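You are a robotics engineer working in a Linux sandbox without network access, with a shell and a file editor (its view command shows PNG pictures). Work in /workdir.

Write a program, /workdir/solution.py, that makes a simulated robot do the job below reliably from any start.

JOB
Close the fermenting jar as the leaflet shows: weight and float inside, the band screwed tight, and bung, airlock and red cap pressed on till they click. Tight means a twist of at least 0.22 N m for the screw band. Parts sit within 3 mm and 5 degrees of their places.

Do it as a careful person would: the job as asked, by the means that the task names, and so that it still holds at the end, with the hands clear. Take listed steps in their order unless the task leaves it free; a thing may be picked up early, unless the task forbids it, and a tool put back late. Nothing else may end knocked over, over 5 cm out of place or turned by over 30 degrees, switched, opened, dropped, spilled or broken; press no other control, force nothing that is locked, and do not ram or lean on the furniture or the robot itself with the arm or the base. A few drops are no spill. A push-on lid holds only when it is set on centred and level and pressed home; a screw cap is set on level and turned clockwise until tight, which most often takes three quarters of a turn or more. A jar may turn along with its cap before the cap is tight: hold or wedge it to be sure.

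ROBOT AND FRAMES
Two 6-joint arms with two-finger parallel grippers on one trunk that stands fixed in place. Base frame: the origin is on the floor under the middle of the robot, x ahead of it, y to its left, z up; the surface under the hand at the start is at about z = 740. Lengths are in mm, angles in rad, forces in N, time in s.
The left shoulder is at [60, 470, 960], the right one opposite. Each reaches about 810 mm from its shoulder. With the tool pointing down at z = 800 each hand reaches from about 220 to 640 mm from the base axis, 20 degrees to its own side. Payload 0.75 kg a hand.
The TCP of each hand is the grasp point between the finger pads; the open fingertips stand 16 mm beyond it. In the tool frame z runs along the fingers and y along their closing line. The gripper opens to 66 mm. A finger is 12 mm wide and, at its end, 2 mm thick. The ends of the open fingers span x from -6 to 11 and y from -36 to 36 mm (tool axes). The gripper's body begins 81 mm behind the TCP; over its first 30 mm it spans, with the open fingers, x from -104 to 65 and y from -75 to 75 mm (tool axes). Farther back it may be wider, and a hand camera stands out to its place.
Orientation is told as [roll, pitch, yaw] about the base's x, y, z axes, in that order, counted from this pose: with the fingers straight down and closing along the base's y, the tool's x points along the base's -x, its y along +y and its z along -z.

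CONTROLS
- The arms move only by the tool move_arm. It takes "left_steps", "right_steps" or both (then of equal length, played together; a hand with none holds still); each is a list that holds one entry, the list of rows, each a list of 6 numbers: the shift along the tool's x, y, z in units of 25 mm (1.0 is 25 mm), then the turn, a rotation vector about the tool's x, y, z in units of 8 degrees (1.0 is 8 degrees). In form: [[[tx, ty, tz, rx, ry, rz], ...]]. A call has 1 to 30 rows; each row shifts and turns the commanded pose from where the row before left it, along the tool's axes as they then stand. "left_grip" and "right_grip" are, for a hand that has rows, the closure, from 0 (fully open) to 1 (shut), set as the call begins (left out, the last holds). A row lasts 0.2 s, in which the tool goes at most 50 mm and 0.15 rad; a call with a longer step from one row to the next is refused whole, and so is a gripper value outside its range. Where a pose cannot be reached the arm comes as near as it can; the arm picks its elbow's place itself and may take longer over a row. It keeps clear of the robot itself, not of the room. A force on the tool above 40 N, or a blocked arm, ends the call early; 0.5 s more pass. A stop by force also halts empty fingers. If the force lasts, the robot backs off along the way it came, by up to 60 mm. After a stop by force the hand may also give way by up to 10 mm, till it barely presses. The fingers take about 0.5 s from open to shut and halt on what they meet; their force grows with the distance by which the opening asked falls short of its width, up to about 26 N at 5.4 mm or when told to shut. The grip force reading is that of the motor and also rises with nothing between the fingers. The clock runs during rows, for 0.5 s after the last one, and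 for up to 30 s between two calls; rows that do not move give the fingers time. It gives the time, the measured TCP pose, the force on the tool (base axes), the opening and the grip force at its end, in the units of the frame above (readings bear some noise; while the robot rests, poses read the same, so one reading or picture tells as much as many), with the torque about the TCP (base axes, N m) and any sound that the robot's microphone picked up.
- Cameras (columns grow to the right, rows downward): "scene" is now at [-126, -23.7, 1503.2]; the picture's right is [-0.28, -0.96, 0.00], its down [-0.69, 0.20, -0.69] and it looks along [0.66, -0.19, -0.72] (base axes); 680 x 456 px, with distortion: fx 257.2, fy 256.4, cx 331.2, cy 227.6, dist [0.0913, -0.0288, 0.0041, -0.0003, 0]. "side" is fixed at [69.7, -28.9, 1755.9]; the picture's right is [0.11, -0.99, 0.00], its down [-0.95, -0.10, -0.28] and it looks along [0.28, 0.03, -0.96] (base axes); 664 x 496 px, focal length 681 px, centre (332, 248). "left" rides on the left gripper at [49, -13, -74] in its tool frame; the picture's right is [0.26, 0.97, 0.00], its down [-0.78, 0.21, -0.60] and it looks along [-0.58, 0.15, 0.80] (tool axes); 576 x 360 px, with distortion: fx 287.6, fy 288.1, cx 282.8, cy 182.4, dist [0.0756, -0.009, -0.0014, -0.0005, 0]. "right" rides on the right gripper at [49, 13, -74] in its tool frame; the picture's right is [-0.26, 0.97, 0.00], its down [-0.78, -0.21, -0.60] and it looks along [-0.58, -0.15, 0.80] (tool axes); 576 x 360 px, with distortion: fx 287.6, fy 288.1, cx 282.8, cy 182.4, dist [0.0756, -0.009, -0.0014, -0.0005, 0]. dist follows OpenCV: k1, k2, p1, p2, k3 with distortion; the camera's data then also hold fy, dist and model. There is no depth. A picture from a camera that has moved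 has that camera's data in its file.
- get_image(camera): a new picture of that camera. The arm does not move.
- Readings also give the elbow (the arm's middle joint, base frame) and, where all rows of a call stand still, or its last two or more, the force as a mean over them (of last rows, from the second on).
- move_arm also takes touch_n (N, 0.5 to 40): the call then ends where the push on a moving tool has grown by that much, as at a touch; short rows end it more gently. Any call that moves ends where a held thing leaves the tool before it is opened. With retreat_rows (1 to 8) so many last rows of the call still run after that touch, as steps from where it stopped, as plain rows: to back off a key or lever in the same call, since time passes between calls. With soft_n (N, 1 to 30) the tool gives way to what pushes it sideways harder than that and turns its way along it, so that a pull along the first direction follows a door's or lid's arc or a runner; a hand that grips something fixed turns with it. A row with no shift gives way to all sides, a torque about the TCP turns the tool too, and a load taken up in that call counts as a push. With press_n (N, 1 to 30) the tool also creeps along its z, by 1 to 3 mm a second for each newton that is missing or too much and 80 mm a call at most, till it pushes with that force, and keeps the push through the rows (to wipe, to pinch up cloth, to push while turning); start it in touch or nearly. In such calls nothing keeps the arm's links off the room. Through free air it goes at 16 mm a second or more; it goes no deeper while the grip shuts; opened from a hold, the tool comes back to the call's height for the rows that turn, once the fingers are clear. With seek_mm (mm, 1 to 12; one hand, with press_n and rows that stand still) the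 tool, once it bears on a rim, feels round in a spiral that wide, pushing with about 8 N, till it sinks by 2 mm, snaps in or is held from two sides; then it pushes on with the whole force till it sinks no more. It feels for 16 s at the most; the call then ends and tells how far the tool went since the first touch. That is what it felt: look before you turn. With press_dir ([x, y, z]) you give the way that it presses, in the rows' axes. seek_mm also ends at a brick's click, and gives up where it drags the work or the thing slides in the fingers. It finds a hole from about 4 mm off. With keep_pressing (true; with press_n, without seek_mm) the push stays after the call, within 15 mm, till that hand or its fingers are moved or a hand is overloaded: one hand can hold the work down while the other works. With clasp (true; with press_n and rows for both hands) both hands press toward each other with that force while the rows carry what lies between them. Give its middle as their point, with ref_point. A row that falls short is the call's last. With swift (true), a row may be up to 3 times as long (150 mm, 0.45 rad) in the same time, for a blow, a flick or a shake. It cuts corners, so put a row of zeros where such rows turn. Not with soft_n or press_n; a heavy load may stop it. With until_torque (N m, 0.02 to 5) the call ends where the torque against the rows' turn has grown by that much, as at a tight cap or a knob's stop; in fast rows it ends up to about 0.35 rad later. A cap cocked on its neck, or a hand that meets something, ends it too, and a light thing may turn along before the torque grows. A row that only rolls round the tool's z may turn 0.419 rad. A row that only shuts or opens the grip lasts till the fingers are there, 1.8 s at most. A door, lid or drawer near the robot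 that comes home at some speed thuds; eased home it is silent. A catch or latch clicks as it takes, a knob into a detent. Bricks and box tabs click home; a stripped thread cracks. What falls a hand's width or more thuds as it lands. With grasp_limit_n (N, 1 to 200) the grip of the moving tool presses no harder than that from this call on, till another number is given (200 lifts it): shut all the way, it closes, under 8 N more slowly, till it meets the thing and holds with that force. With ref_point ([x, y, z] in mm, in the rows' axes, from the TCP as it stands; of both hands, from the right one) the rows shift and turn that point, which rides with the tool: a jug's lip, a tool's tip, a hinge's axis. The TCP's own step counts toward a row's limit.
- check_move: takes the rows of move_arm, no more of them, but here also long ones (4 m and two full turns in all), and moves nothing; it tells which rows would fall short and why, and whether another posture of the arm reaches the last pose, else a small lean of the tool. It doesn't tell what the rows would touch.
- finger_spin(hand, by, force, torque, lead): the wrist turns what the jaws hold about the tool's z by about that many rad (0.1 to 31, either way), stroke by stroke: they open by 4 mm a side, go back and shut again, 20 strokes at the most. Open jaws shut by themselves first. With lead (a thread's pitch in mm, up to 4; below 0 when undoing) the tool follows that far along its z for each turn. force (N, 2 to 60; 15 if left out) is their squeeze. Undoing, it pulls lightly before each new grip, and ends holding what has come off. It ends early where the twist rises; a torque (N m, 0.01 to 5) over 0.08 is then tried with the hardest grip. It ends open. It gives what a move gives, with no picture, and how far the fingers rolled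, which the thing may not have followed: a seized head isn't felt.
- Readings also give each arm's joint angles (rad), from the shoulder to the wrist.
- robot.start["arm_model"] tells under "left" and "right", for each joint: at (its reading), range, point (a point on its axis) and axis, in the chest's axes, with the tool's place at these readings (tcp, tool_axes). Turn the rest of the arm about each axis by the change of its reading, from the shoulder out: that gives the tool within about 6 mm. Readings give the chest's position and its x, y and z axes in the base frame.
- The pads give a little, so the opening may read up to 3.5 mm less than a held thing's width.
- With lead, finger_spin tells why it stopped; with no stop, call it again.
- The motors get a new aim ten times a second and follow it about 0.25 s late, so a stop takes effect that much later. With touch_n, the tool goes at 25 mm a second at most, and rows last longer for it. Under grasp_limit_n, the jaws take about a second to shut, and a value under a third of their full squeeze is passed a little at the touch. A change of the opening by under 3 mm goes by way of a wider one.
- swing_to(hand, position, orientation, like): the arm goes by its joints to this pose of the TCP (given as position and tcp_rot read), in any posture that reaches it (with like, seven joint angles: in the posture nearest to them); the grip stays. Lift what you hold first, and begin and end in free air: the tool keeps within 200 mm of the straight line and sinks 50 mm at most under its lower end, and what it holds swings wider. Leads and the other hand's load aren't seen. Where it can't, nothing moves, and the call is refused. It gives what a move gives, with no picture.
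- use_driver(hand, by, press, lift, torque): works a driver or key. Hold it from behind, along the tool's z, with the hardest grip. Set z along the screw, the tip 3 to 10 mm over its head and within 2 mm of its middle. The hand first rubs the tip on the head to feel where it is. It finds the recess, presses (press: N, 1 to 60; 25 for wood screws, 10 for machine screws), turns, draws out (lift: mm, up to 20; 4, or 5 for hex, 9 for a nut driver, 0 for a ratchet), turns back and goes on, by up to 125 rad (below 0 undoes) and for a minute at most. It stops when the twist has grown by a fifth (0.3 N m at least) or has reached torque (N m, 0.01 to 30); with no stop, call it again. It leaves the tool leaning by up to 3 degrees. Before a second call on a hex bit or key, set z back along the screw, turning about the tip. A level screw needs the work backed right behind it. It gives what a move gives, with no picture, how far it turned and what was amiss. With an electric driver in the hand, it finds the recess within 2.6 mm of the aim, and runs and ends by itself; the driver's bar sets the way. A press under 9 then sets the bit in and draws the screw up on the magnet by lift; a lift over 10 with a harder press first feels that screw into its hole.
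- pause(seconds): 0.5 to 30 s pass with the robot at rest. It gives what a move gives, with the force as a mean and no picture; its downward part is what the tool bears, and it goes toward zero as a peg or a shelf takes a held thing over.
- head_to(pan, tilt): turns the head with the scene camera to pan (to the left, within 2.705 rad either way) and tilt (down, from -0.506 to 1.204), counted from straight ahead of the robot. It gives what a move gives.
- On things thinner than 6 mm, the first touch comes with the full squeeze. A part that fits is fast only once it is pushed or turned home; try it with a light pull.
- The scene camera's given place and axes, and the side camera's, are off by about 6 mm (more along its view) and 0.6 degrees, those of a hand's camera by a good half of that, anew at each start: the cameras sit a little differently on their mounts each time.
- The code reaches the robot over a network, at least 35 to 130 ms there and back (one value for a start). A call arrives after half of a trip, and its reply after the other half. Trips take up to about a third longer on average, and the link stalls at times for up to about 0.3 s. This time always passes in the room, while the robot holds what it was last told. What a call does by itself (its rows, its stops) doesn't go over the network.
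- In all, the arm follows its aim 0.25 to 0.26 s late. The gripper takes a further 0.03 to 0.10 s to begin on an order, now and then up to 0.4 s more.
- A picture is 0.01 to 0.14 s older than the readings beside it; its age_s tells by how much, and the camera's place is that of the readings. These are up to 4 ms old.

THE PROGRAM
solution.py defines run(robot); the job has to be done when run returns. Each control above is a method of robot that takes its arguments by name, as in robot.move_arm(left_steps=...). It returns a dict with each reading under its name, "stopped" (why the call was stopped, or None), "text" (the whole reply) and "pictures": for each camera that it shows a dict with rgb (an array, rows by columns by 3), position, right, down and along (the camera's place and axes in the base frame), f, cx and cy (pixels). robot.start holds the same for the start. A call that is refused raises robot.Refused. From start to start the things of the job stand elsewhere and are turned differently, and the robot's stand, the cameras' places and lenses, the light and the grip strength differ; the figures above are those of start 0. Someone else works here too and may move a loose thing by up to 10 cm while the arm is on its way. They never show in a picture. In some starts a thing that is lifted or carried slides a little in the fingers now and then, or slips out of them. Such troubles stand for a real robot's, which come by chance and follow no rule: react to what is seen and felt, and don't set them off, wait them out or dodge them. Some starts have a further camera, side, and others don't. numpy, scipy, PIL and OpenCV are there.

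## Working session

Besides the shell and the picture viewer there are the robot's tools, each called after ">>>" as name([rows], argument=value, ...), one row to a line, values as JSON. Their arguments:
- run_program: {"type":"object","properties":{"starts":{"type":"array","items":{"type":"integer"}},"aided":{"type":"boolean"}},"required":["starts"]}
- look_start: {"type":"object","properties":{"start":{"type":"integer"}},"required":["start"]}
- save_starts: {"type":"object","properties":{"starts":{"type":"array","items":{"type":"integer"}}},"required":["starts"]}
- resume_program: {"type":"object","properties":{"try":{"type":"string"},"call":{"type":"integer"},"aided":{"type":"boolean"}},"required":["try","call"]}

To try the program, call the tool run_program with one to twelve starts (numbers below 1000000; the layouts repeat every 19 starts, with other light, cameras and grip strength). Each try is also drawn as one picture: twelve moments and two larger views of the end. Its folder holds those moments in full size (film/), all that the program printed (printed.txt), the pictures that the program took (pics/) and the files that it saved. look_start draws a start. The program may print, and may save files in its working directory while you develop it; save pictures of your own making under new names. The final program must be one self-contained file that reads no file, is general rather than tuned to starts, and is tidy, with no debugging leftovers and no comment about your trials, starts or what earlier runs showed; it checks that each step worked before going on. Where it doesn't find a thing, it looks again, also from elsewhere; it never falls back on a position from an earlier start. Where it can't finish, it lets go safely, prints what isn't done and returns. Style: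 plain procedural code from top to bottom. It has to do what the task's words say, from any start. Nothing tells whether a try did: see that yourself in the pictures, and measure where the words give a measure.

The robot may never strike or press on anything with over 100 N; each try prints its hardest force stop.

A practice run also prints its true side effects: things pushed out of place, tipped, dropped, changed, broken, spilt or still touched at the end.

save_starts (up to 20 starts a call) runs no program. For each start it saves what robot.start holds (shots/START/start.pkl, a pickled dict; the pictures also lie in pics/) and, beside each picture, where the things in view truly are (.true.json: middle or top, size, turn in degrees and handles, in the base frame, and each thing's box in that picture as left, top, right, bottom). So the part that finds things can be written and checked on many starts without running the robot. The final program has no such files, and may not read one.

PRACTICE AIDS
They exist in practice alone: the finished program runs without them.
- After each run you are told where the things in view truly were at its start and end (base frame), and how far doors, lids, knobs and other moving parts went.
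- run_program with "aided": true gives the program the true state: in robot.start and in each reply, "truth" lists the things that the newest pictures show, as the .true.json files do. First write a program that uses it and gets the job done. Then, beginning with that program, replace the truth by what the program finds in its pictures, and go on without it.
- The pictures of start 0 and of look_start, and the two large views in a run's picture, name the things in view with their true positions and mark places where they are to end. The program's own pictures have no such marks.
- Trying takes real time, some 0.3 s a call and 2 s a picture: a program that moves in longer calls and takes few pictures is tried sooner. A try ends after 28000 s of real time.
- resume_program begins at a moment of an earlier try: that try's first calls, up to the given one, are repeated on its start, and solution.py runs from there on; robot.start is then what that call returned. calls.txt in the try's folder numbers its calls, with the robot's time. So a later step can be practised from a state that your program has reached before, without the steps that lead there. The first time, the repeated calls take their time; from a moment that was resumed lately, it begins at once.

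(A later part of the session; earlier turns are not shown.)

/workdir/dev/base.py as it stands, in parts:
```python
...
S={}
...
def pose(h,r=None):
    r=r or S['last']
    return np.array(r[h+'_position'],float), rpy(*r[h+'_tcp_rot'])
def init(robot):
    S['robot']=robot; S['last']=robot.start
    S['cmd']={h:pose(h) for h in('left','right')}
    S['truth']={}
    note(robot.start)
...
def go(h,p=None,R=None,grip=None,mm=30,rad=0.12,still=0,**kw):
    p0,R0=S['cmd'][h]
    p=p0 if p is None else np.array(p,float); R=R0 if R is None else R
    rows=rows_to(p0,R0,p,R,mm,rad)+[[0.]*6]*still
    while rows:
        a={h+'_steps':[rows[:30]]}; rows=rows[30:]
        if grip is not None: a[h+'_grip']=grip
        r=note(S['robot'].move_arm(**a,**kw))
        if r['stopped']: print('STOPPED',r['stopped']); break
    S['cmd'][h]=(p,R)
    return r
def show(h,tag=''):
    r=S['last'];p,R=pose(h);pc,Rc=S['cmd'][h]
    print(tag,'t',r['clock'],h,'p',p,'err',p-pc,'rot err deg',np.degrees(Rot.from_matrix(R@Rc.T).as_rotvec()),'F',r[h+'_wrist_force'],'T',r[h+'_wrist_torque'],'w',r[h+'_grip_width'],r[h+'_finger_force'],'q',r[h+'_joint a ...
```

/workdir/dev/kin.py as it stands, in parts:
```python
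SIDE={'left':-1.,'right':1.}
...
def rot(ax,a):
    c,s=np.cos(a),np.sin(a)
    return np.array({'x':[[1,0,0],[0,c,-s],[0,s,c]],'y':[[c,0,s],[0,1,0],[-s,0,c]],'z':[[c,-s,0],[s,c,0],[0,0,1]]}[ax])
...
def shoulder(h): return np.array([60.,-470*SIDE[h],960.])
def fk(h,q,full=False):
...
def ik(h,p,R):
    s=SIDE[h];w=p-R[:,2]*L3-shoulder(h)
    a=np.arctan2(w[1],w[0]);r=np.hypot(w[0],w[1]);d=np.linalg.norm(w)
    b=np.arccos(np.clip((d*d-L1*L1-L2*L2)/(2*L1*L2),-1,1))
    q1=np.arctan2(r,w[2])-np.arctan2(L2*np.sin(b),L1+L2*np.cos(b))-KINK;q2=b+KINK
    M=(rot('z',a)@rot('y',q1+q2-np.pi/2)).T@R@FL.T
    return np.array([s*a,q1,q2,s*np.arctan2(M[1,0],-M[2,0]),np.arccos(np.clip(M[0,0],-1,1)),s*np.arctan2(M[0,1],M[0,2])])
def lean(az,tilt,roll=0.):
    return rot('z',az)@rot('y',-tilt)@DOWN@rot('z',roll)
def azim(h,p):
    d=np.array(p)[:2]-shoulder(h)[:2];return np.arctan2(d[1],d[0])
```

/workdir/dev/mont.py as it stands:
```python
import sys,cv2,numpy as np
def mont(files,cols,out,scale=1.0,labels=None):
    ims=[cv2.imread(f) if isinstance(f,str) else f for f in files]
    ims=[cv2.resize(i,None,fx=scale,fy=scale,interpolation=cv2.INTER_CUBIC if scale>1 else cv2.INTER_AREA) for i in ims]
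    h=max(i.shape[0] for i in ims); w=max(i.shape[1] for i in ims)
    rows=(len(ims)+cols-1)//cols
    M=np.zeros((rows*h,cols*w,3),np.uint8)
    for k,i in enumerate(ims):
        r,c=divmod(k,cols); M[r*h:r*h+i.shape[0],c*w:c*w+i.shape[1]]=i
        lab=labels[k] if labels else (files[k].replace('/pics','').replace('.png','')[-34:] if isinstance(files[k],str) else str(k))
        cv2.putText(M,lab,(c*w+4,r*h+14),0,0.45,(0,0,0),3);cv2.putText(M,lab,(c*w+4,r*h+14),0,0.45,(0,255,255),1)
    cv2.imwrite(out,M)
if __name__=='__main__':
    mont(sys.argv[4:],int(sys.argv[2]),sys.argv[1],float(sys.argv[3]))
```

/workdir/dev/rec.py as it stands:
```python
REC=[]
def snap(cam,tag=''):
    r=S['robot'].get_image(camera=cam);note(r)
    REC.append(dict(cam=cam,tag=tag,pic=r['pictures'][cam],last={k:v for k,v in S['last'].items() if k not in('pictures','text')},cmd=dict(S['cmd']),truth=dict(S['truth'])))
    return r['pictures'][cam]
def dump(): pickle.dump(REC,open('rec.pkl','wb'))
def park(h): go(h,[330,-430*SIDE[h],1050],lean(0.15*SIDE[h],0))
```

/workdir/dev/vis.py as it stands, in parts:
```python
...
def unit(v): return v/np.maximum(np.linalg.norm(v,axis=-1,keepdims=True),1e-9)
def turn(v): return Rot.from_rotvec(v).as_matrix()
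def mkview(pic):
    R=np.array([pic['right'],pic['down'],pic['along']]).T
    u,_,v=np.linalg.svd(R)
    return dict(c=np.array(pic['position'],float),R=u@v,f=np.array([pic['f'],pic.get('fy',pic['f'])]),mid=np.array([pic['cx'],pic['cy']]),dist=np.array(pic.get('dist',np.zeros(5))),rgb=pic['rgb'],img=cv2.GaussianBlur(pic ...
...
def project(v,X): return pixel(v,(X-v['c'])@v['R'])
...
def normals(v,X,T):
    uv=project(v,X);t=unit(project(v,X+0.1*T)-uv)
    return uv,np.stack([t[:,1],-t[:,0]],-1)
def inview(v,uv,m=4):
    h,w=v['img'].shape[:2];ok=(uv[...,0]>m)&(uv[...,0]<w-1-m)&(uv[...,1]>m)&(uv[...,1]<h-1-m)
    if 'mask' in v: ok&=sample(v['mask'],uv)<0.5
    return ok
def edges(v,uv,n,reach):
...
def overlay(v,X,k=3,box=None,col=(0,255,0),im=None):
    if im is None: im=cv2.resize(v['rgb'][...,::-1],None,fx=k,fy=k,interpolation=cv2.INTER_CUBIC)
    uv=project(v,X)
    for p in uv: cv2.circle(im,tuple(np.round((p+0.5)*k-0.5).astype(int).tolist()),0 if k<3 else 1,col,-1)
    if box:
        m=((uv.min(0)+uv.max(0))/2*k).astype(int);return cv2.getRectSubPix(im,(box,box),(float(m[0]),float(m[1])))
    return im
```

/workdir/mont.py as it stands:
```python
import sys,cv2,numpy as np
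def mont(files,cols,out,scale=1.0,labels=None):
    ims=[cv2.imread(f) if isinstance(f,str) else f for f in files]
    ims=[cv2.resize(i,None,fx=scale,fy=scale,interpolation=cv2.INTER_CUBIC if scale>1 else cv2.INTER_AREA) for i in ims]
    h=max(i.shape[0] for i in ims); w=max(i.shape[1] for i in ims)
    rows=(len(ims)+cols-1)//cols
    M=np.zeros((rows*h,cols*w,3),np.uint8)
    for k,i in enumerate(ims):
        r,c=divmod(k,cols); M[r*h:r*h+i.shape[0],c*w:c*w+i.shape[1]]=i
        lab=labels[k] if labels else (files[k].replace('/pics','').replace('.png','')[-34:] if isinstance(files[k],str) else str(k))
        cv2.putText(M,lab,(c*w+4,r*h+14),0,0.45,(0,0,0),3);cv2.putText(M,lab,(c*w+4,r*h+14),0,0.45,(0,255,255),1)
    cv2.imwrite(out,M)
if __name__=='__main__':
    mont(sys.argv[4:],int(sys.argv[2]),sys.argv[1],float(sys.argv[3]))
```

View /workdir/v/a.png

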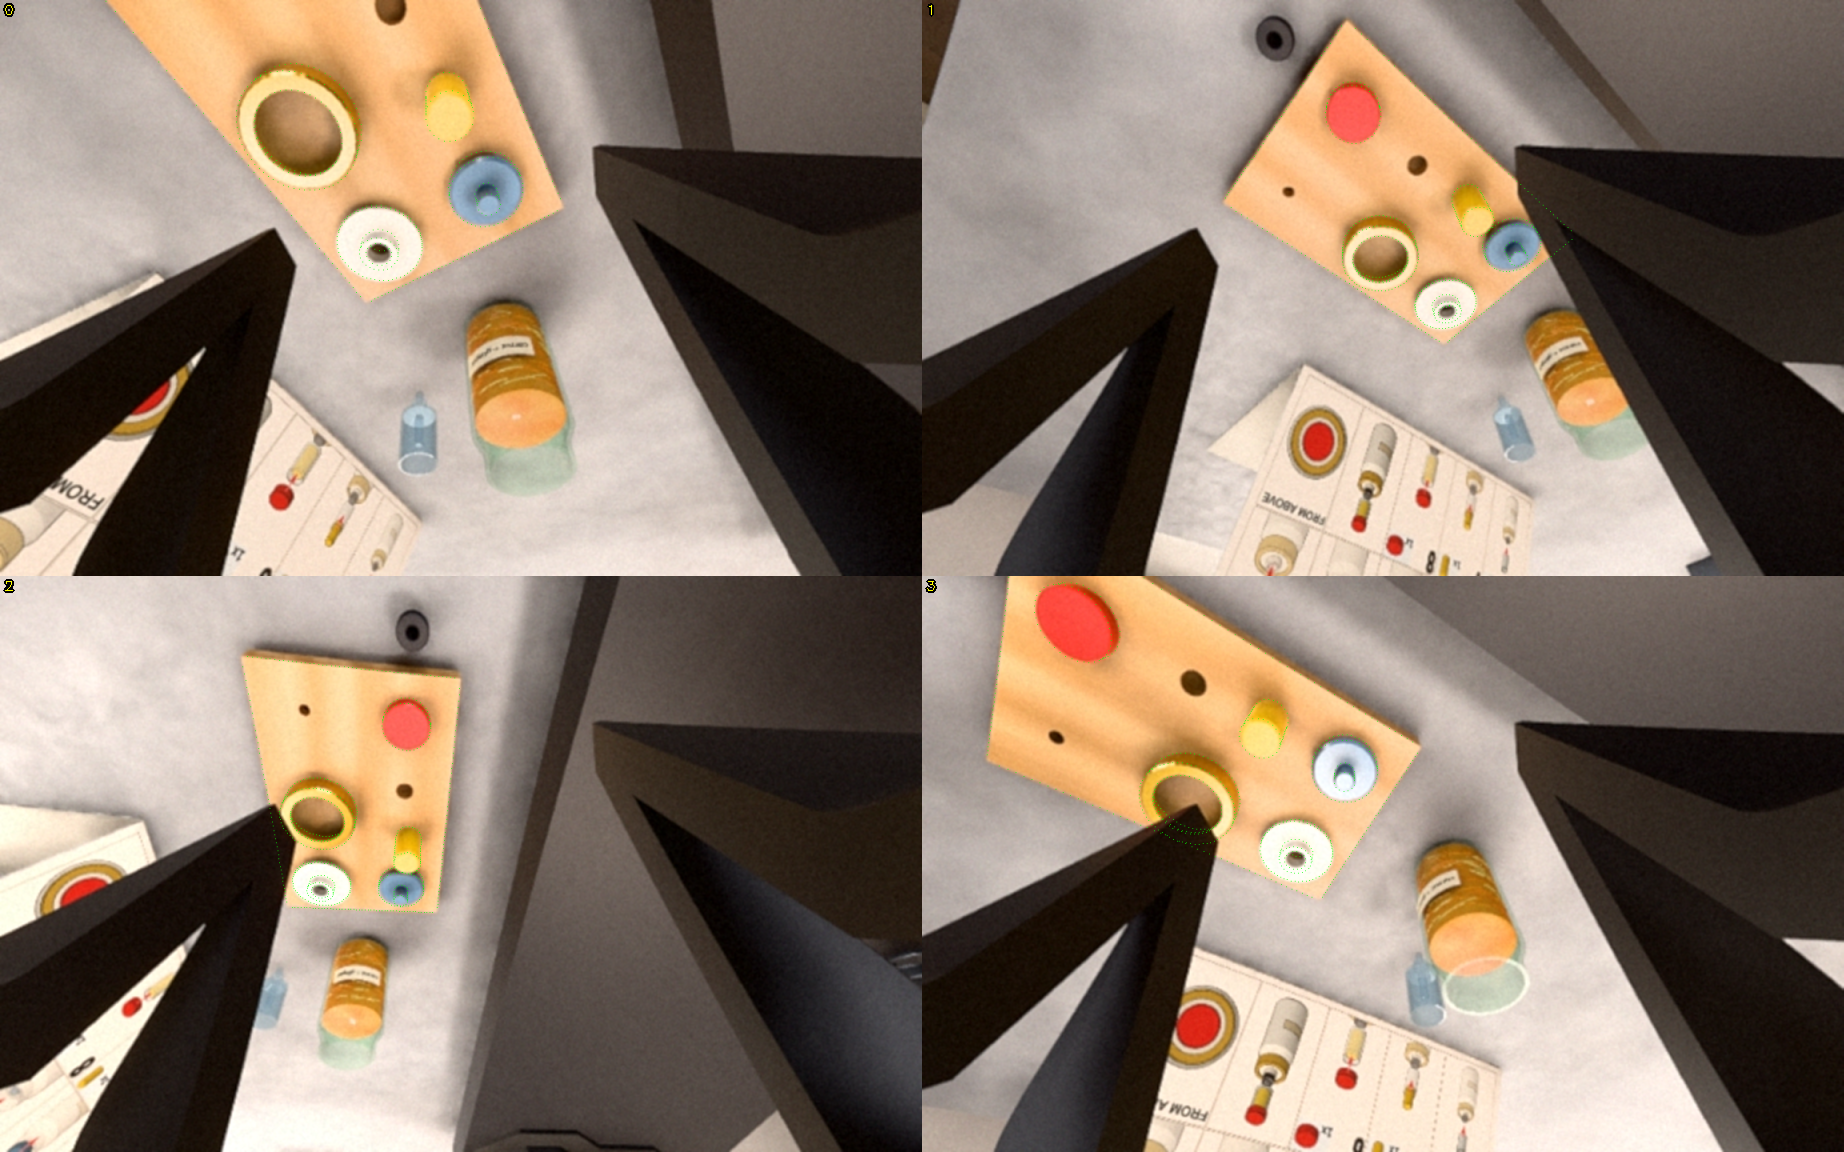

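```bash
cd /workdir; cat > dev/errfit.py <<'E'
for f in('base','kin','vis'): exec(open(f'dev/{f}.py').read())
D=pickle.load(open('v/pnp.pkl','rb'))
def grav(h,q):
    p,R,J,A,P=fk(h,q,True)
    M=[((P[1]+P[2])/2,0.8,2),((P[2]+P[4])/2,0.75,3),(P[4]+R[:,2]*80,0.75,6)]
    t=np.zeros(6)
    for c,m,n in M: t[:n]+=(np.cross(c-P[:n],[0,0,-9.81*m])*A[:n]).sum(1)/1000
    return t
def run(use,verbose=False):
  print('=====',use)
  for (st,h),V in D.items():
    Q=[ik(h,*pose(h,v['last'])) for v in V];G=[grav(h,q) for q in Q];E=[ik(h,*v['cmd'][h])-q for v,q in zip(V,Q)]
    mp=np.mean([pose(h,v['last'])[1].T@(v['c0']-pose(h,v['last'])[0]) for v in V],0)
    mR=Rot.from_matrix([pose(h,v['last'])[1].T@v['R0'] for v in V]).mean().as_matrix()
    size=dict(dq=5,mp=3,mr=3,bp=3,br=2,sag=3,lash=6,gain=6,len=2)
    def unpack(x):
        P={k:np.zeros(n) for k,n in size.items()};i=0
        for k in use: P[k]=x[i:i+size[k]];i+=size[k]
        return P
    def f(x):
        P=unpack(x);out=[]
        for v,q,g,e in zip(V,Q,G,E):
            qq=q+np.radians(np.r_[P['dq'],0]+P['lash']*np.tanh(e/0.002)+P['gain']*(q-np.mean(Q,0)));qq[[1,2,4]]+=np.radians(P['sag'])*g[[1,2,4]]
            p,R,J,A,PP=fk(h,qq,True);p=p+P['len'][0]*unit(PP[2]-PP[1])+P['len'][1]*unit(PP[4]-PP[2]);B=turn(np.radians([*P['br'],0]));p=B@(p-shoulder(h))+shoulder(h)+P['bp'];R=B@R
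            c=p+R@(mp+P['mp']);Rc=R@turn(np.radians(P['mr']))@mR
            pt=np.array([330,-110,765.]);d=Rc@v['R'].T@(pt-v['c'])+c-pt
            out.append(np.r_[d,np.degrees(Rot.from_matrix(Rc@v['R'].T).as_rotvec())*3])
        return np.r_[np.ravel(out),x*0.02]
    s=least_squares(f,np.zeros(sum(size[k] for k in use)))
    r=s.fun[:6*len(V)].reshape(-1,6)/[1,1,1,3,3,3]
    print(st,h,'rms',np.sqrt((r**2).mean(0)),*[f'{k}{unpack(s.x)[k]}' for k in use])
    if verbose: print(np.c_[r,Q]);break
if __name__=='__main__':
    run(['mp','mr']);run(['mp','mr','dq']);run(['mp','mr','dq','bp']);run(['mp','mr','dq','sag'])
E
python3 dev/errfit.py
```

```text
===== ['mp', 'mr']
0 left rms [4.48 3.   3.39 0.52 0.93 0.6 ] mp[-5.48 -2.34  2.95] mr[-0.61  1.12  2.54]
0 right rms [6.38 6.56 4.   1.04 1.67 0.58] mp[ 1.82 -0.18  3.46] mr[-1.29 -0.94 -1.2 ]
19 left rms [4.41 3.11 3.45 0.53 0.95 0.61] mp[-4.33 -3.18 -1.59] mr[-0.8   0.45  1.82]
19 right rms [6.6  6.64 4.16 1.19 1.83 0.57] mp[1.83 1.32 3.26] mr[-1.16 -0.49 -1.22]
38 left rms [4.34 2.99 3.29 0.54 0.94 0.62] mp[-1.01 -1.03 -6.32] mr[-0.84  0.84  2.61]
38 right rms [6.52 6.66 3.93 1.11 1.66 0.58] mp[-0.46 -0.81  3.71] mr[-1.56 -0.71 -1.35]
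57 left rms [4.36 3.9  3.58 1.22 1.16 0.62] mp[-7.    2.16 -3.68] mr[-1.23  0.91  2.51]
57 right rms [6.46 6.52 4.42 1.11 1.81 0.6 ] mp[ 1.83  2.69 -1.7 ] mr[-1.61 -0.29 -1.47]
===== ['mp', 'mr', 'dq']
0 left rms [0.46 0.57 0.65 0.12 0.16 0.09] mp[-3.09 -2.24  2.49] mr[0.15 0.47 1.79] dq[ 0.74  0.03  0.13 -1.75 -0.73]
0 right rms [0.41 0.34 0.77 0.16 0.3  0.12] mp[-0.48 -0.91  2.76] mr[-0.03 -0.51 -2.07] dq[-1.03  0.17 -0.17  2.42  0.55]
19 left rms [0.39 0.61 0.6  0.13 0.19 0.09] mp[-1.84 -3.03 -2.23] mr[-0.04 -0.2   1.05] dq[ 0.75  0.05  0.14 -1.76 -0.75]
19 right rms [0.4  0.5  0.71 0.29 0.27 0.15] mp[0.34 0.94 1.87] mr[ 0.18 -0.14 -2.2 ] dq[-1.1   0.55 -0.45  2.51  0.7 ]
38 left rms [0.4  0.45 0.56 0.12 0.15 0.09] mp[ 1.56 -0.79 -6.36] mr[-0.07  0.19  1.83] dq[ 0.76 -0.01  0.12 -1.76 -0.67]
38 right rms [0.42 0.39 0.64 0.17 0.28 0.12] mp[-2.58 -1.49  2.51] mr[-0.32 -0.26 -2.22] dq[-1.    0.2  -0.08  2.41  0.43]
57 left rms [0.39 2.59 1.51 1.1  0.59 0.31] mp[-4.95  2.61 -4.91] mr[-0.43  0.36  1.86] dq[ 0.65 -0.09  0.51 -1.63 -1.13]
57 right rms [0.44 0.69 0.96 0.29 0.31 0.13] mp[ 0.2   2.43 -3.12] mr[-0.26  0.05 -2.42] dq[-1.13  0.56 -0.47  2.51  0.71]
===== ['mp', 'mr', 'dq', 'bp']
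0 left rms [0.35 0.54 0.61 0.13 0.17 0.07] mp[-2.94 -1.67  3.5 ] mr[0.18 0.45 1.9 ] dq[ 0.57  0.1   0.31 -1.77 -0.98] bp[-1.99 -0.48  2.37]
0 right rms [0.28 0.26 0.76 0.15 0.29 0.07] mp[-0.86 -0.02  3.73] mr[ 0.02 -0.48 -1.87] dq[-0.73  0.13 -0.11  2.5   0.52] bp[ 2.5  -1.88  0.97]
19 left rms [0.3  0.55 0.52 0.14 0.2  0.07] mp[-1.77 -2.32 -1.2 ] mr[ 0.   -0.21  1.17] dq[ 0.56  0.13  0.28 -1.78 -1.  ] bp[-2.27 -0.28  2.24]
19 right rms [0.29 0.38 0.72 0.27 0.24 0.09] mp[-0.22  1.96  3.85] mr[ 0.23 -0.11 -1.97] dq[-0.74  0.54 -0.27  2.6   0.49] bp[ 2.82 -2.4   2.83]
38 left rms [0.34 0.41 0.55 0.13 0.16 0.08] mp[ 1.82 -0.35 -5.95] mr[-0.06  0.16  1.92] dq[ 0.62  0.03  0.2  -1.78 -0.78] bp[-1.57 -0.69  1.03]
38 right rms [0.27 0.29 0.62 0.15 0.26 0.07] mp[-2.97 -0.58  4.51] mr[-0.28 -0.24 -2.02] dq[-0.69  0.17  0.19  2.49  0.18] bp[ 2.67 -1.87  3.18]
57 left rms [0.45 2.41 1.5  1.09 0.61 0.28] mp[-4.08  4.11 -7.57] mr[-0.34  0.3   2.11] dq[ 0.27 -0.16 -0.23 -1.69 -0.45] bp[-4.39 -1.96 -7.37]
57 right rms [0.42 0.63 0.93 0.28 0.29 0.09] mp[-0.25  3.3  -1.63] mr[-0.23  0.07 -2.23] dq[-0.83  0.54 -0.33  2.59  0.57] bp[ 2.43 -1.96  2.06]
===== ['mp', 'mr', 'dq', 'sag']
0 left rms [0.42 0.56 0.67 0.12 0.16 0.09] mp[-3.07 -2.32  1.47] mr[0.14 0.46 1.79] dq[ 0.73  0.18 -0.1  -1.75 -0.8 ] sag[-0.01  0.08 -0.44]
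0 right rms [0.41 0.34 0.76 0.16 0.3  0.11] mp[-0.52 -0.91  1.98] mr[-0.03 -0.5  -2.08] dq[-1.03  0.2  -0.15  2.42  0.41] sag[-0.    0.03 -0.35]
19 left rms [0.35 0.58 0.59 0.13 0.19 0.09] mp[-1.91 -3.01 -3.54] mr[-0.04 -0.19  1.06] dq[ 0.73  0.17 -0.54 -1.76 -0.87] sag[-0.01  0.24 -0.7 ]
19 right rms [0.41 0.47 0.67 0.27 0.28 0.14] mp[ 0.42  0.98 -0.71] mr[ 0.19 -0.16 -2.21] dq[-1.09  0.79 -0.64  2.52  0.27] sag[-0.02  0.16 -1.1 ]
38 left rms [0.4  0.45 0.57 0.12 0.15 0.09] mp[ 1.55 -0.78 -6.54] mr[-0.07  0.19  1.83] dq[ 0.76  0.01 -0.04 -1.76 -0.69] sag[-0.    0.05 -0.11]
38 right rms [0.39 0.39 0.65 0.17 0.28 0.12] mp[-2.59 -1.5   2.44] mr[-0.32 -0.27 -2.22] dq[-1.    0.2   0.74  2.41  0.42] sag[-0.   -0.25  0.03]
57 left rms [0.51 2.5  1.51 1.07 0.58 0.31] mp[-5.27  3.23  0.11] mr[-0.34  0.43  1.83] dq[ 0.69 -1.    0.28 -1.63 -0.81] sag[0.06 0.04 1.72]
57 right rms [0.46 0.65 0.86 0.26 0.32 0.13] mp[ 0.47  2.56 -7.02] mr[-0.24  0.01 -2.45] dq[-1.12  1.01 -1.24  2.53  0.08] sag[-0.05  0.38 -1.71]
```

```bash
cd /workdir; cat > /tmp/t.py <<'E'
exec(open('dev/errfit.py').read().split("if __name__")[0])
for (st,h),V in D.items():
    Q=[ik(h,*pose(h,v['last'])) for v in V];E=np.array([ik(h,*v['cmd'][h])-q for v,q in zip(V,Q)]);G=np.array([grav(h,q) for q in Q])
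    T=np.array([fk(h,q,True)[2].T@np.r_[np.array(v['last'][h+'_wrist_force'])/1000,v['last'][h+'_wrist_torque']] for v,q in zip(V,Q)])
    if st==0 and h=='right': print(np.c_[E*1000,T,G[:,[1,2,4]]])
    print(st,h,[ (-1/np.polyfit(T[:,j],E[:,j],1)[0]).round(0) for j in range(6)])
E
python3 /tmp/t.py
cat > dev/e3.py <<'E'
def run(robot):
    init(robot)
    park('left');park('right')
    for h in ('right','left'):
        p=[420,-330*SIDE[h],900]
        go(h,p,lean(0.8*SIDE[h]*(1 if h=='right' else -1),-0.15))
        for g in (0,.25,.5,.75,.95,1,.5,0):
            go(h,grip=g,still=5);snap(h,'finger')
        park(h)
    go('right',[300,-30,990],lean(azim('right',[300,-30]),0.0,0))
    for roll in (-0.5,0.3,1.07):
        go('right',[300,-30,990],lean(azim('right',[300,-30]),0.0,roll))
        go('left',[270,100,1040],lean(-1.3,0.95));snap('left','other')
    go('right',grip=0.7,still=5);snap('left','other')
    dump()
E
sed -i "s/^    print(tag,'t'/    log(tag,'t'/; s/print('STOPPED'/log('STOPPED'/" dev/base.py; cat >> dev/base.py <<'E'
def log(*a):
    with open('log.txt','a') as f: print(*a,file=f)
E
cat dev/base.py dev/kin.py dev/rec.py dev/e3.py > solution.py
```

```text
0 left [np.float64(306.0), np.float64(-420.0), np.float64(719.0), np.float64(305.0), np.float64(5645.0), np.float64(43.0)]
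[[  0.79   6.42  -2.71  -2.58  -2.41  -1.97  -0.12   1.01   3.55   0.04   1.88   0.04   5.74   3.23   0.  ]
 [  0.31  -1.53  -0.89  -2.11   4.31   4.57   0.03  -0.2   -2.97   0.12  -1.79   0.01   3.54   3.29   0.  ]
 [  1.78  -2.68  -1.15  -4.05   7.38   2.82   0.25  -0.1   -2.52   0.2   -1.78   0.01   2.93   3.31   0.  ]
 [ -0.44   6.96  -8.     3.08   5.12   5.94  -0.36   1.18   3.75  -0.18   2.2    0.     5.91   3.3    0.  ]
 [  2.45   0.02   3.39   0.    -3.41  -3.17  -0.03  -0.15  -2.63   0.09  -1.33   0.05   2.74   3.18   0.  ]
 [  1.94   6.78  -4.37   0.11   1.59  -2.37   0.19   1.56   4.09   0.04   2.64  -0.01   7.02   3.31   0.  ]
 [ -0.98  -8.77   1.41   3.62   0.62   5.37  -0.07  -0.09  -3.38   0.06  -2.11  -0.     5.06   3.24  -0.  ]
 [  3.15  -2.1    5.93  -1.88   3.55  13.09  -0.03  -0.19  -2.96  -0.13  -2.05  -0.04   2.94   3.26   0.  ]
 [  2.3   -2.33   4.18  -2.16   4.89   0.16  -0.03  -0.16  -2.35  -0.14  -1.65  -0.02   2.28   3.29   0.  ]
 [  2.94   8.86  -4.66   1.75  -1.98  10.38  -0.39   1.12   3.74  -0.21   2.28  -0.03   6.29   3.31   0.  ]
 [ -1.63  -3.36  10.21  -0.6   -1.89  -0.71   0.05  -0.07  -2.63   0.08  -1.49   0.03   2.77   3.23   0.  ]
 [ -0.02  13.03 -11.55   3.69   4.62  -7.23  -0.41   0.63   3.16  -0.11   1.55   0.04   4.55   3.23   0.  ]
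 [  2.5   -1.25   8.35  -0.98  -7.73   9.6   -0.11  -0.62  -2.88  -0.18  -1.41  -0.09   4.61   3.28   0.17]
 [  1.45  -1.28  -4.63  -4.93   2.8    1.9    0.11   1.29   1.1    0.18  -0.54   0.02   2.48   3.31  -0.  ]
 [  6.97  11.01   4.92 -12.21  -3.69  19.49   0.03  -0.66  -1.21  -0.12  -0.03  -0.05   2.64   3.29   0.01]
 [  0.77   8.3   -4.21   2.82  -4.62   6.13  -0.06   0.77   3.13   0.05   1.79   0.01   3.21   3.26  -0.  ]
 [ -2.78  10.9    3.37  -2.61  -5.42  -3.97  -0.01  -0.33   0.6    0.1    0.9    0.06   3.32   3.25   0.01]
 [ -1.03  13.51  -7.52   2.18   2.97  -2.96  -0.14   0.81   3.15   0.02   1.46   0.02   4.1    3.27   0.01]
 [  1.76   0.76   3.44  -9.34  -7.34   0.81  -0.03   1.3    3.8   -0.04   2.18  -0.     6.11   3.31  -0.  ]
 [  3.56  -3.09   8.76  -2.75   0.76  10.69  -0.11   0.25  -2.33   0.    -1.4    0.01   2.68   3.31   0.  ]
 [  3.31   3.28   5.66  -7.95  -1.76   7.13   0.25  -0.45  -2.71   0.12  -1.2   -0.02   1.28   3.43   0.18]
 [  1.33  10.26   0.17   1.63  -4.82   4.58   0.22   0.55   3.12   0.01   1.59  -0.04   4.36   3.26   0.  ]
 [ -0.33  -2.38  11.34  -1.69  -6.93   5.51   0.31  -0.14  -2.38   0.02  -1.22  -0.08   2.87   3.32   0.18]
 [  2.04  11.98  -1.99   0.42  -4.38  12.43   0.37   0.74   3.07   0.06   1.4   -0.07   3.39   3.35   0.18]
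 [  0.2    9.56  -1.54   0.25  -0.75   1.99  -0.42   0.82   3.26  -0.07   1.65   0.02   4.95   3.28   0.  ]
 [  1.07   6.84   3.84  -2.09  -7.26   3.08   0.2    0.73   3.06   0.13   2.     0.01   5.88   3.31   0.  ]]
0 right [np.float64(-768.0), np.float64(-267.0), np.float64(729.0), np.float64(195.0), np.float64(1567.0), np.float64(9.0)]
19 left [np.float64(859.0), np.float64(-3883.0), np.float64(1157.0), np.float64(81.0), np.float64(742.0), np.float64(-105.0)]
19 right [np.float64(-642.0), np.float64(-174.0), np.float64(575.0), np.float64(169.0), np.float64(5609.0), np.float64(18.0)]
38 left [np.float64(258.0), np.float64(-565.0), np.float64(777.0), np.float64(83.0), np.float64(3137.0), np.float64(-254.0)]
38 right [np.float64(-7813.0), np.float64(-156.0), np.float64(451.0), np.float64(325.0), np.float64(-2958.0), np.float64(13.0)]
57 left [np.float64(2550.0), np.float64(-490.0), np.float64(789.0), np.float64(70.0), np.float64(6074.0), np.float64(149.0)]
57 right [np.float64(224.0), np.float64(-193.0), np.float64(476.0), np.float64(70.0), np.float64(-3627.0), np.float64(8.0)]
```

>>> run_program(starts=[0,38], aided=true)

```text
start 0: the program ran to its end; ended at 62 s after 50 calls; force stops 0; side effects: none; picture: runs/004_start0/film.png
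truly, at the start (base frame, mm): fermenting jar middle [335.0, 107.0, 807.0], turned -3.0 degrees; pickling weight middle [290.0, -25.0, 771.0], turned -90.0 degrees; airlock lid middle [370.0, -25.0, 767.0], turned -90.0 degrees; airlock float middle [285.0, -85.0, 779.0], turned -90.0 degrees; screw band middle [365.0, -110.0, 767.0], turned -90.0 degrees; rubber bung middle [288.0, -264.0, 752.0], turned 42.0 degrees; airlock middle [438.0, 141.0, 778.0], turned -114.0 degrees; airlock cap middle [290.0, -198.0, 764.0], turned -90.0 degrees; airlock parts board middle [330.0, -110.0, 749.0], turned -90.0 degrees; fermenting jar leaflet middle [638.0, 130.0, 873.0], turned -93.0 degrees
truly, at the end (base frame, mm): fermenting jar middle [335.0, 107.0, 807.0], turned -3.0 degrees; pickling weight middle [290.0, -25.0, 771.0], turned -90.0 degrees; airlock lid middle [370.0, -25.0, 767.0], turned -90.0 degrees; airlock float middle [285.0, -85.0, 779.0], turned -90.0 degrees; screw band middle [365.0, -110.0, 767.0], turned -90.0 degrees; rubber bung middle [288.0, -264.0, 752.0], turned 42.0 degrees; airlock middle [438.0, 141.0, 778.0], turned -114.0 degrees; airlock cap middle [290.0, -198.0, 764.0], turned -90.0 degrees; airlock parts board middle [330.0, -110.0, 749.0], turned -90.0 degrees; fermenting jar leaflet middle [638.0, 130.0, 873.0], turned -93.0 degrees

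start 38: the program ran to its end; ended at 62 s after 50 calls; force stops 0; side effects: none; picture: runs/004_start38/film.png
truly, at the start (base frame, mm): fermenting jar middle [335.0, 107.0, 807.0], turned -3.0 degrees; pickling weight middle [290.0, -25.0, 771.0], turned -90.0 degrees; airlock lid middle [370.0, -25.0, 767.0], turned -90.0 degrees; airlock float middle [285.0, -85.0, 779.0], turned -90.0 degrees; screw band middle [365.0, -110.0, 767.0], turned -90.0 degrees; rubber bung middle [288.0, -264.0, 752.0], turned 42.0 degrees; airlock middle [438.0, 141.0, 778.0], turned -114.0 degrees; airlock cap middle [290.0, -198.0, 764.0], turned -90.0 degrees; airlock parts board middle [330.0, -110.0, 749.0], turned -90.0 degrees; fermenting jar leaflet middle [638.0, 130.0, 873.0], turned -93.0 degrees
truly, at the end (base frame, mm): fermenting jar middle [335.0, 107.0, 807.0], turned -3.0 degrees; pickling weight middle [290.0, -25.0, 771.0], turned -90.0 degrees; airlock lid middle [370.0, -25.0, 767.0], turned -90.0 degrees; airlock float middle [285.0, -85.0, 779.0], turned -90.0 degrees; screw band middle [365.0, -110.0, 767.0], turned -90.0 degrees; rubber bung middle [288.0, -264.0, 752.0], turned 42.0 degrees; airlock middle [438.0, 141.0, 778.0], turned -114.0 degrees; airlock cap middle [290.0, -198.0, 764.0], turned -90.0 degrees; airlock parts board middle [330.0, -110.0, 749.0], turned -90.0 degrees; fermenting jar leaflet middle [638.0, 130.0, 873.0], turned -93.0 degrees
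```

```bash
cd /workdir; python3 - <<'E'
import cv2,glob,pickle
from mont import mont
R=pickle.load(open('runs/004_start38/rec.pkl','rb'))
print([(r['last'][r['cam']+'_grip_width'],r['last'][r['cam']+'_finger_force']) for r in R])
ims=[R[i]['pic']['rgb'][...,::-1].copy() for i in (0,2,4,8,10)]+[r['pic']['rgb'][::-1,::-1,::-1].copy() for r in R if r['tag']=='other']
mont(ims,3,'v/a.png',1.1)
E
```

```text
[(65.9, 0.1), (50.0, 0.0), (33.1, 0.0), (15.8, 0.1), (4.0, 0.0), (0.0, 25.7), (33.1, 0.1), (65.9, 0.0), (65.9, 0.0), (50.0, 0.0), (33.1, 0.1), (15.8, 0.1), (4.0, 0.1), (0.0, 25.6), (33.1, 0.1), (65.9, 0.0), (65.9, 0.0), (65.9, 0.0), (65.9, 0.1), (65.9, 0.1)]
```

View /workdir/v/a.png

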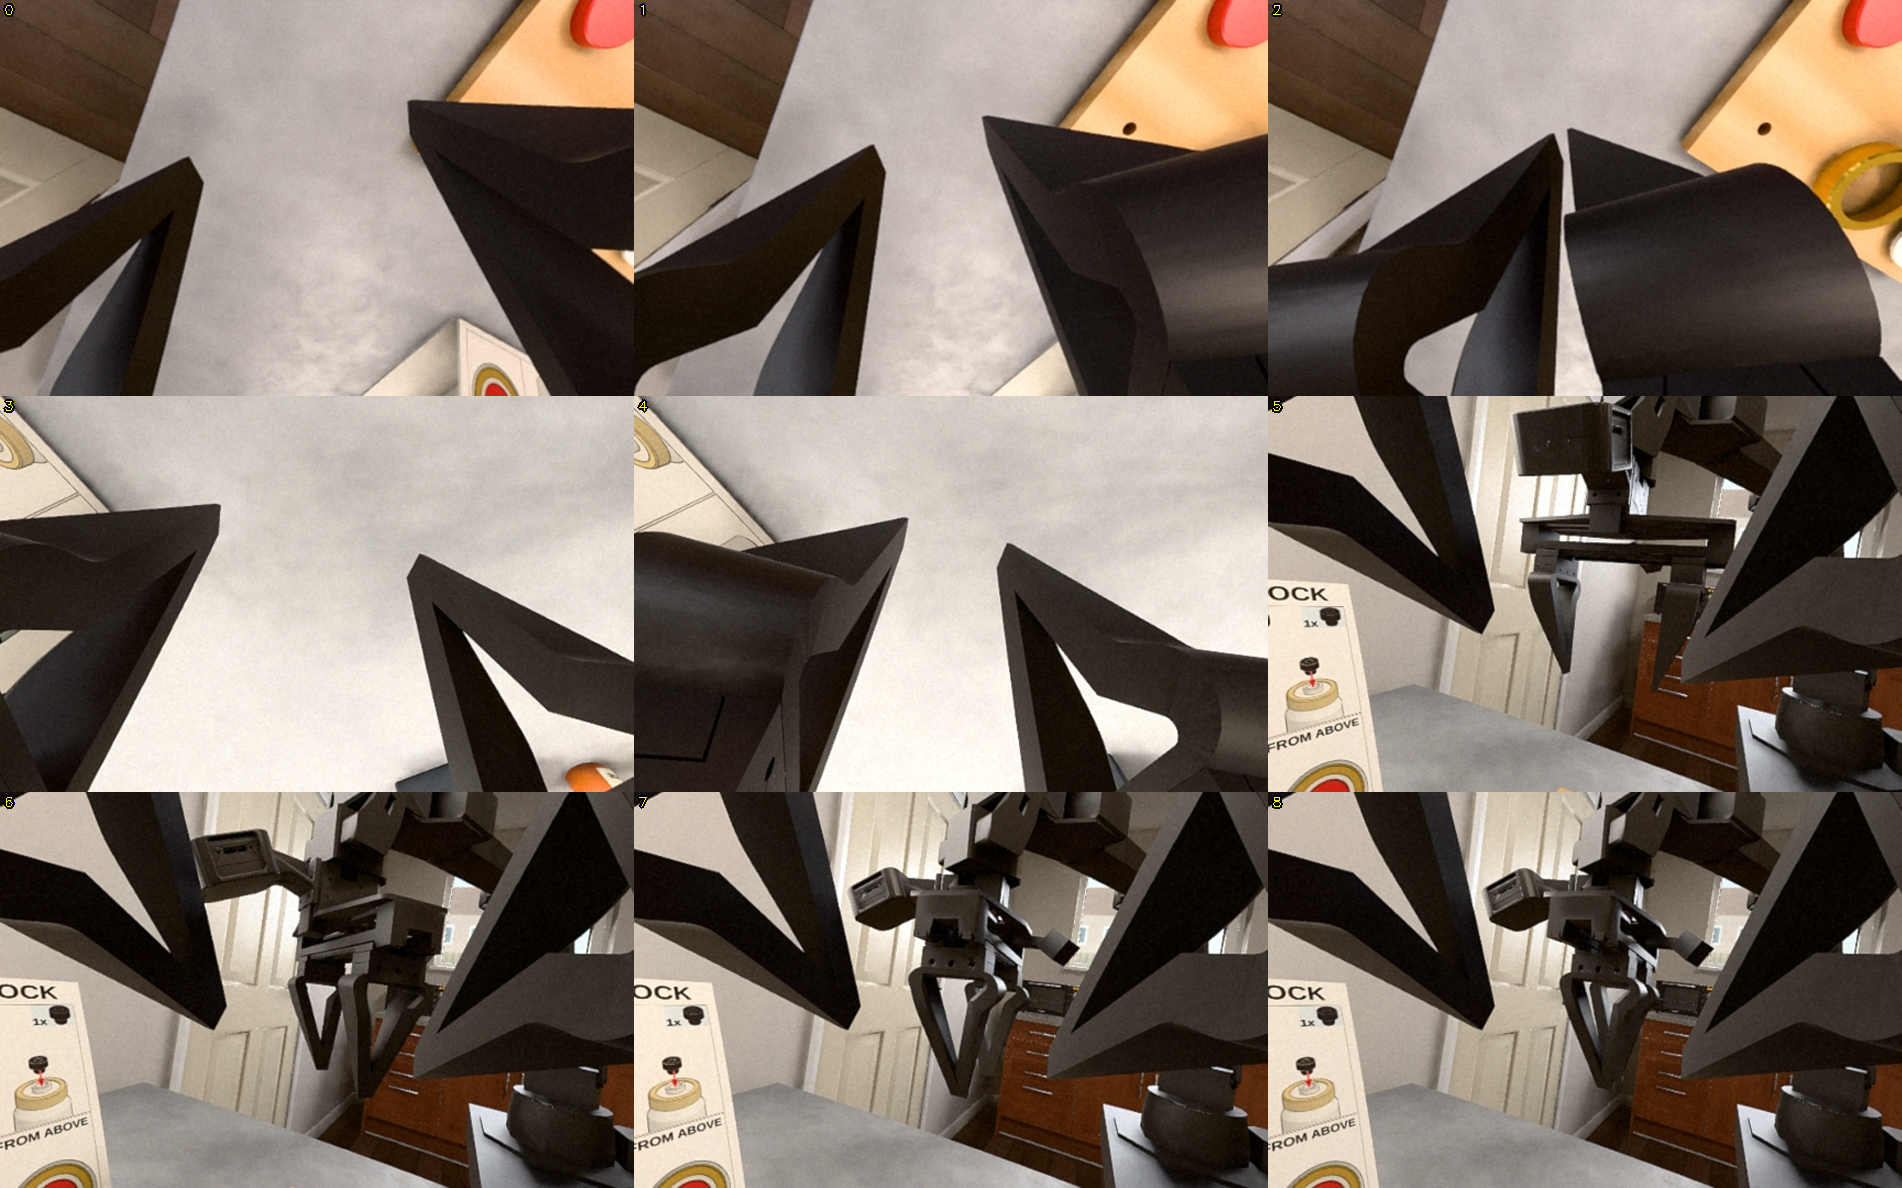

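```bash
cd /workdir; cat > dev/fing.py <<'E'
for f in('base','kin','vis'): exec(open(f'dev/{f}.py').read())
from mont import mont
CAL={(0,'left'):([-3.0,-2.0,3],[.16,.46]),(0,'right'):([-.65,-.5,3.2],[0,-.5]),(38,'left'):([1.7,-.6,-6.2],[-.07,.18]),(38,'right'):([-2.8,-1,3.5],[-.3,-.25])}
V=[]
for st in(0,38):
    for r in pickle.load(open(f'runs/004_start{st}/rec.pkl','rb')):
        h=r['cam'];w=r['last'][h+'_grip_width']
        if r['tag']=='finger' and w>2:
            v=mkview(r['pic']);p,R=pose(h,r['last']);v['c']=R.T@(v['c']-p);v['R']=R.T@v['R'];v['w']=w;v['k']=list(CAL).index((st,h));v['h']=h;V.append(v)
def lines(g,v):
    X=[];T=[]
    for s in(1,-1):
        o=np.array([0,v['w']/2,0]);m=np.array([1,s,1]);near=s*SIDE[v['h']]>0
        L=[((g[0],g[1],16),(g[2],g[3],-24),0.05,0.9 if v['w']>40 else 0.5)]
        if not near or v['w']>30: L+=[((g[4],g[5],16),(g[6],g[7],-24),0.05,1.2),((g[0],g[5],16),(g[4],g[5],16),0.2,0.8)]
        for a,b,t0,t1 in L:
            a=(o+a)*m;b=(o+b)*m;t=np.linspace(t0,t1,20)[:,None];X.append(a+t*(b-a));T.append(unit(b-a)+0*t)
    return np.vstack(X),np.vstack(T)
def cam(x,v):
    m=x[8+6*v['k']:14+6*v['k']];return dict(v,c=v['c']+m[:3],R=turn(np.radians(m[3:]))@v['R'])
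x=np.r_[6,.5,20,8,-3,0,-10,0,np.ravel([[*a,*b,0] for a,b in CAL.values()])];x0=x.copy()
for v in V: v['img']=np.repeat(np.minimum(v['img'].max(-1,keepdims=True),190),3,-1)
for reach in(25,15,10,6,4,3,2):
    O=[]
    for v in V:
        uv,n=normals(cam(x,v),*lines(x,v));m,w=edges(v,uv,n,reach);O.append((m,n,w*inview(v,uv)))
    def f(x): return np.concatenate([((project(cam(x,v),lines(x,v)[0])-m)*n).sum(1)*w for v,(m,n,w) in zip(V,O)]+[((x-x0)[8:].reshape(-1,6)*[1,0,0,0,3,0]).ravel()]*4)
    s=least_squares(f,x,loss='cauchy',f_scale=reach/4);x=s.x
print(x[:8],np.median(abs(s.fun)));print(x[8:].reshape(-1,6));print(x0[8:].reshape(-1,6))
mont([overlay(cam(x,v),lines(x,v)[0],3)[150:850,300:1500] for v in (V[0],V[2],V[4],V[-1])],2,'v/a.png',0.6)
E
python3 dev/fing.py
cat > dev/e4.py <<'E'
def run(robot):
    init(robot)
    park('left')
    h='right';p=np.array([380,-130,900.]);R=lean(azim(h,p),0.2)
    go(h,p+[0,0,60],R);go(h,p,still=3)
    q0=ik(h,p,R)
    def rep(t):
        q=ik(h,*pose(h));r=S['last'];T=fk(h,q,True)[2].T@np.r_[np.array(r[h+'_wrist_force'])/1000,r[h+'_wrist_torque']]
        log(t,r['clock'],((ik(h,*S['cmd'][h])-q0)*1000).round(1),((q-q0)*1000).round(1),T.round(1),rot('z',-azim(h,p))@(pose(h)[0]-p))
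    for i in range(3): go(h);rep('still')
    for j in range(6):
        for d in (3,6,9,12,15,18,15,12,9,6,3,0,-3,-6,0):
            q=q0.copy();q[j]+=d/1000
            go(h,*fk(h,q));rep(f'j{j}')
E
cat dev/base.py dev/kin.py dev/rec.py dev/e4.py > solution.py
```

```text
[  9.54   1.71  17.39  19.52  -0.29  -0.05 -14.77   3.98] 0.2827918372413677
[[-0.41 -3.26  4.14 -0.14  0.47  0.19]
 [ 0.53  2.58  4.48  0.26 -0.48  0.32]
 [ 1.3  -2.83 -5.18 -0.37  0.19  0.19]
 [-2.83  0.79  4.31 -0.17 -0.32  0.03]]
[[-3.   -2.    3.    0.16  0.46  0.  ]
 [-0.65 -0.5   3.2   0.   -0.5   0.  ]
 [ 1.7  -0.6  -6.2  -0.07  0.18  0.  ]
 [-2.8  -1.    3.5  -0.3  -0.25  0.  ]]
```

View /workdir/v/a.png

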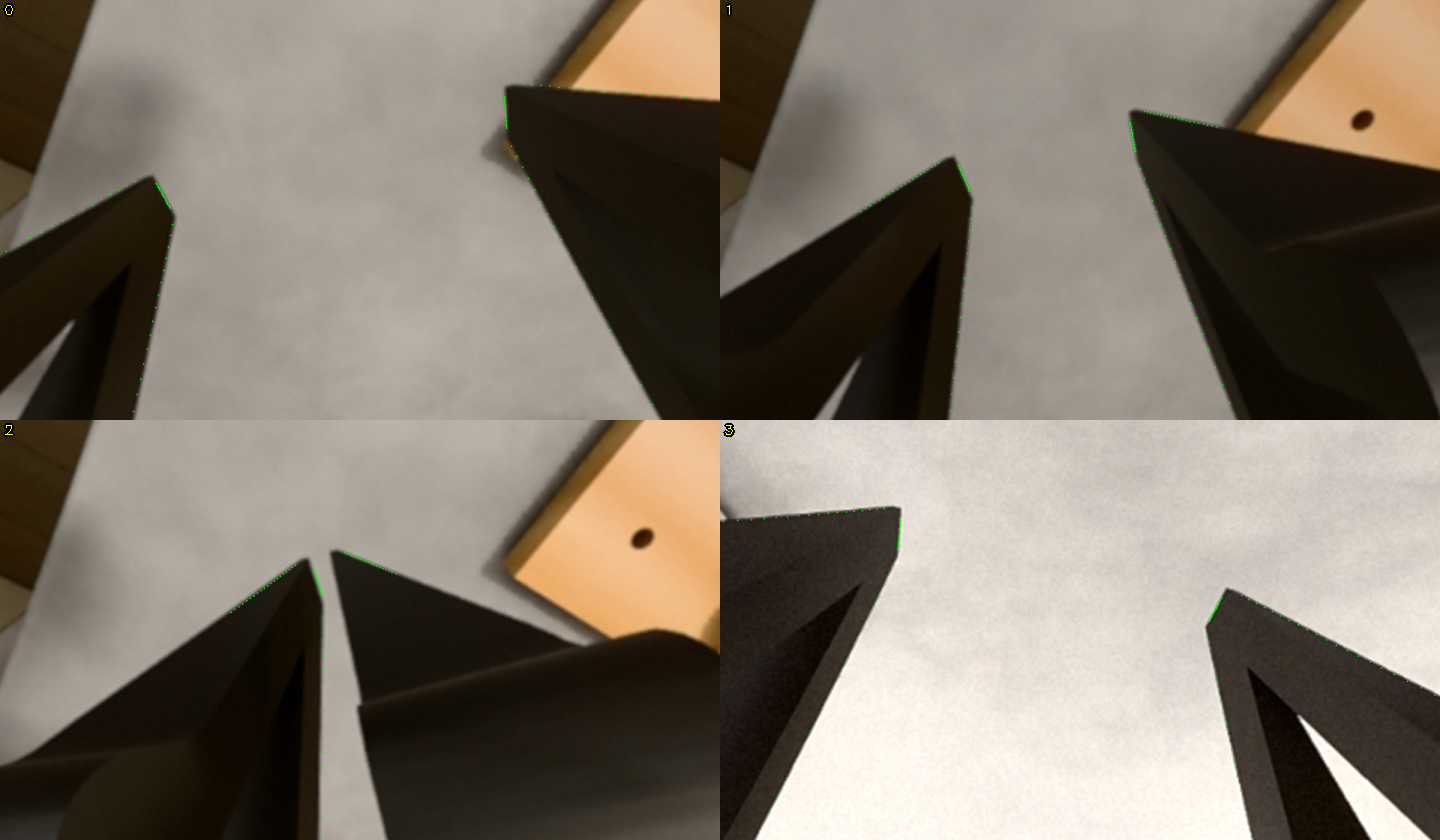

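>>> run_program(starts=[0], aided=true)

```text
start 0: the program ran to its end; ended at 78 s after 96 calls; force stops 0; side effects: none; picture: runs/005_start0/film.png
truly, at the start (base frame, mm): fermenting jar middle [335.0, 107.0, 807.0], turned -3.0 degrees; pickling weight middle [290.0, -25.0, 771.0], turned -90.0 degrees; airlock lid middle [370.0, -25.0, 767.0], turned -90.0 degrees; airlock float middle [285.0, -85.0, 779.0], turned -90.0 degrees; screw band middle [365.0, -110.0, 767.0], turned -90.0 degrees; rubber bung middle [288.0, -264.0, 752.0], turned 42.0 degrees; airlock middle [438.0, 141.0, 778.0], turned -114.0 degrees; airlock cap middle [290.0, -198.0, 764.0], turned -90.0 degrees; airlock parts board middle [330.0, -110.0, 749.0], turned -90.0 degrees; fermenting jar leaflet middle [638.0, 130.0, 873.0], turned -93.0 degrees
truly, at the end (base frame, mm): fermenting jar middle [335.0, 107.0, 807.0], turned -3.0 degrees; pickling weight middle [290.0, -25.0, 771.0], turned -90.0 degrees; airlock lid middle [370.0, -25.0, 767.0], turned -90.0 degrees; airlock float middle [285.0, -85.0, 779.0], turned -90.0 degrees; screw band middle [365.0, -110.0, 767.0], turned -90.0 degrees; rubber bung middle [288.0, -264.0, 752.0], turned 42.0 degrees; airlock middle [438.0, 141.0, 778.0], turned -114.0 degrees; airlock cap middle [290.0, -198.0, 764.0], turned -90.0 degrees; airlock parts board middle [330.0, -110.0, 749.0], turned -90.0 degrees; fermenting jar leaflet middle [638.0, 130.0, 873.0], turned -93.0 degrees; shipping label middle [445.0, 770.0, 815.0], turned -90.0 degrees
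```

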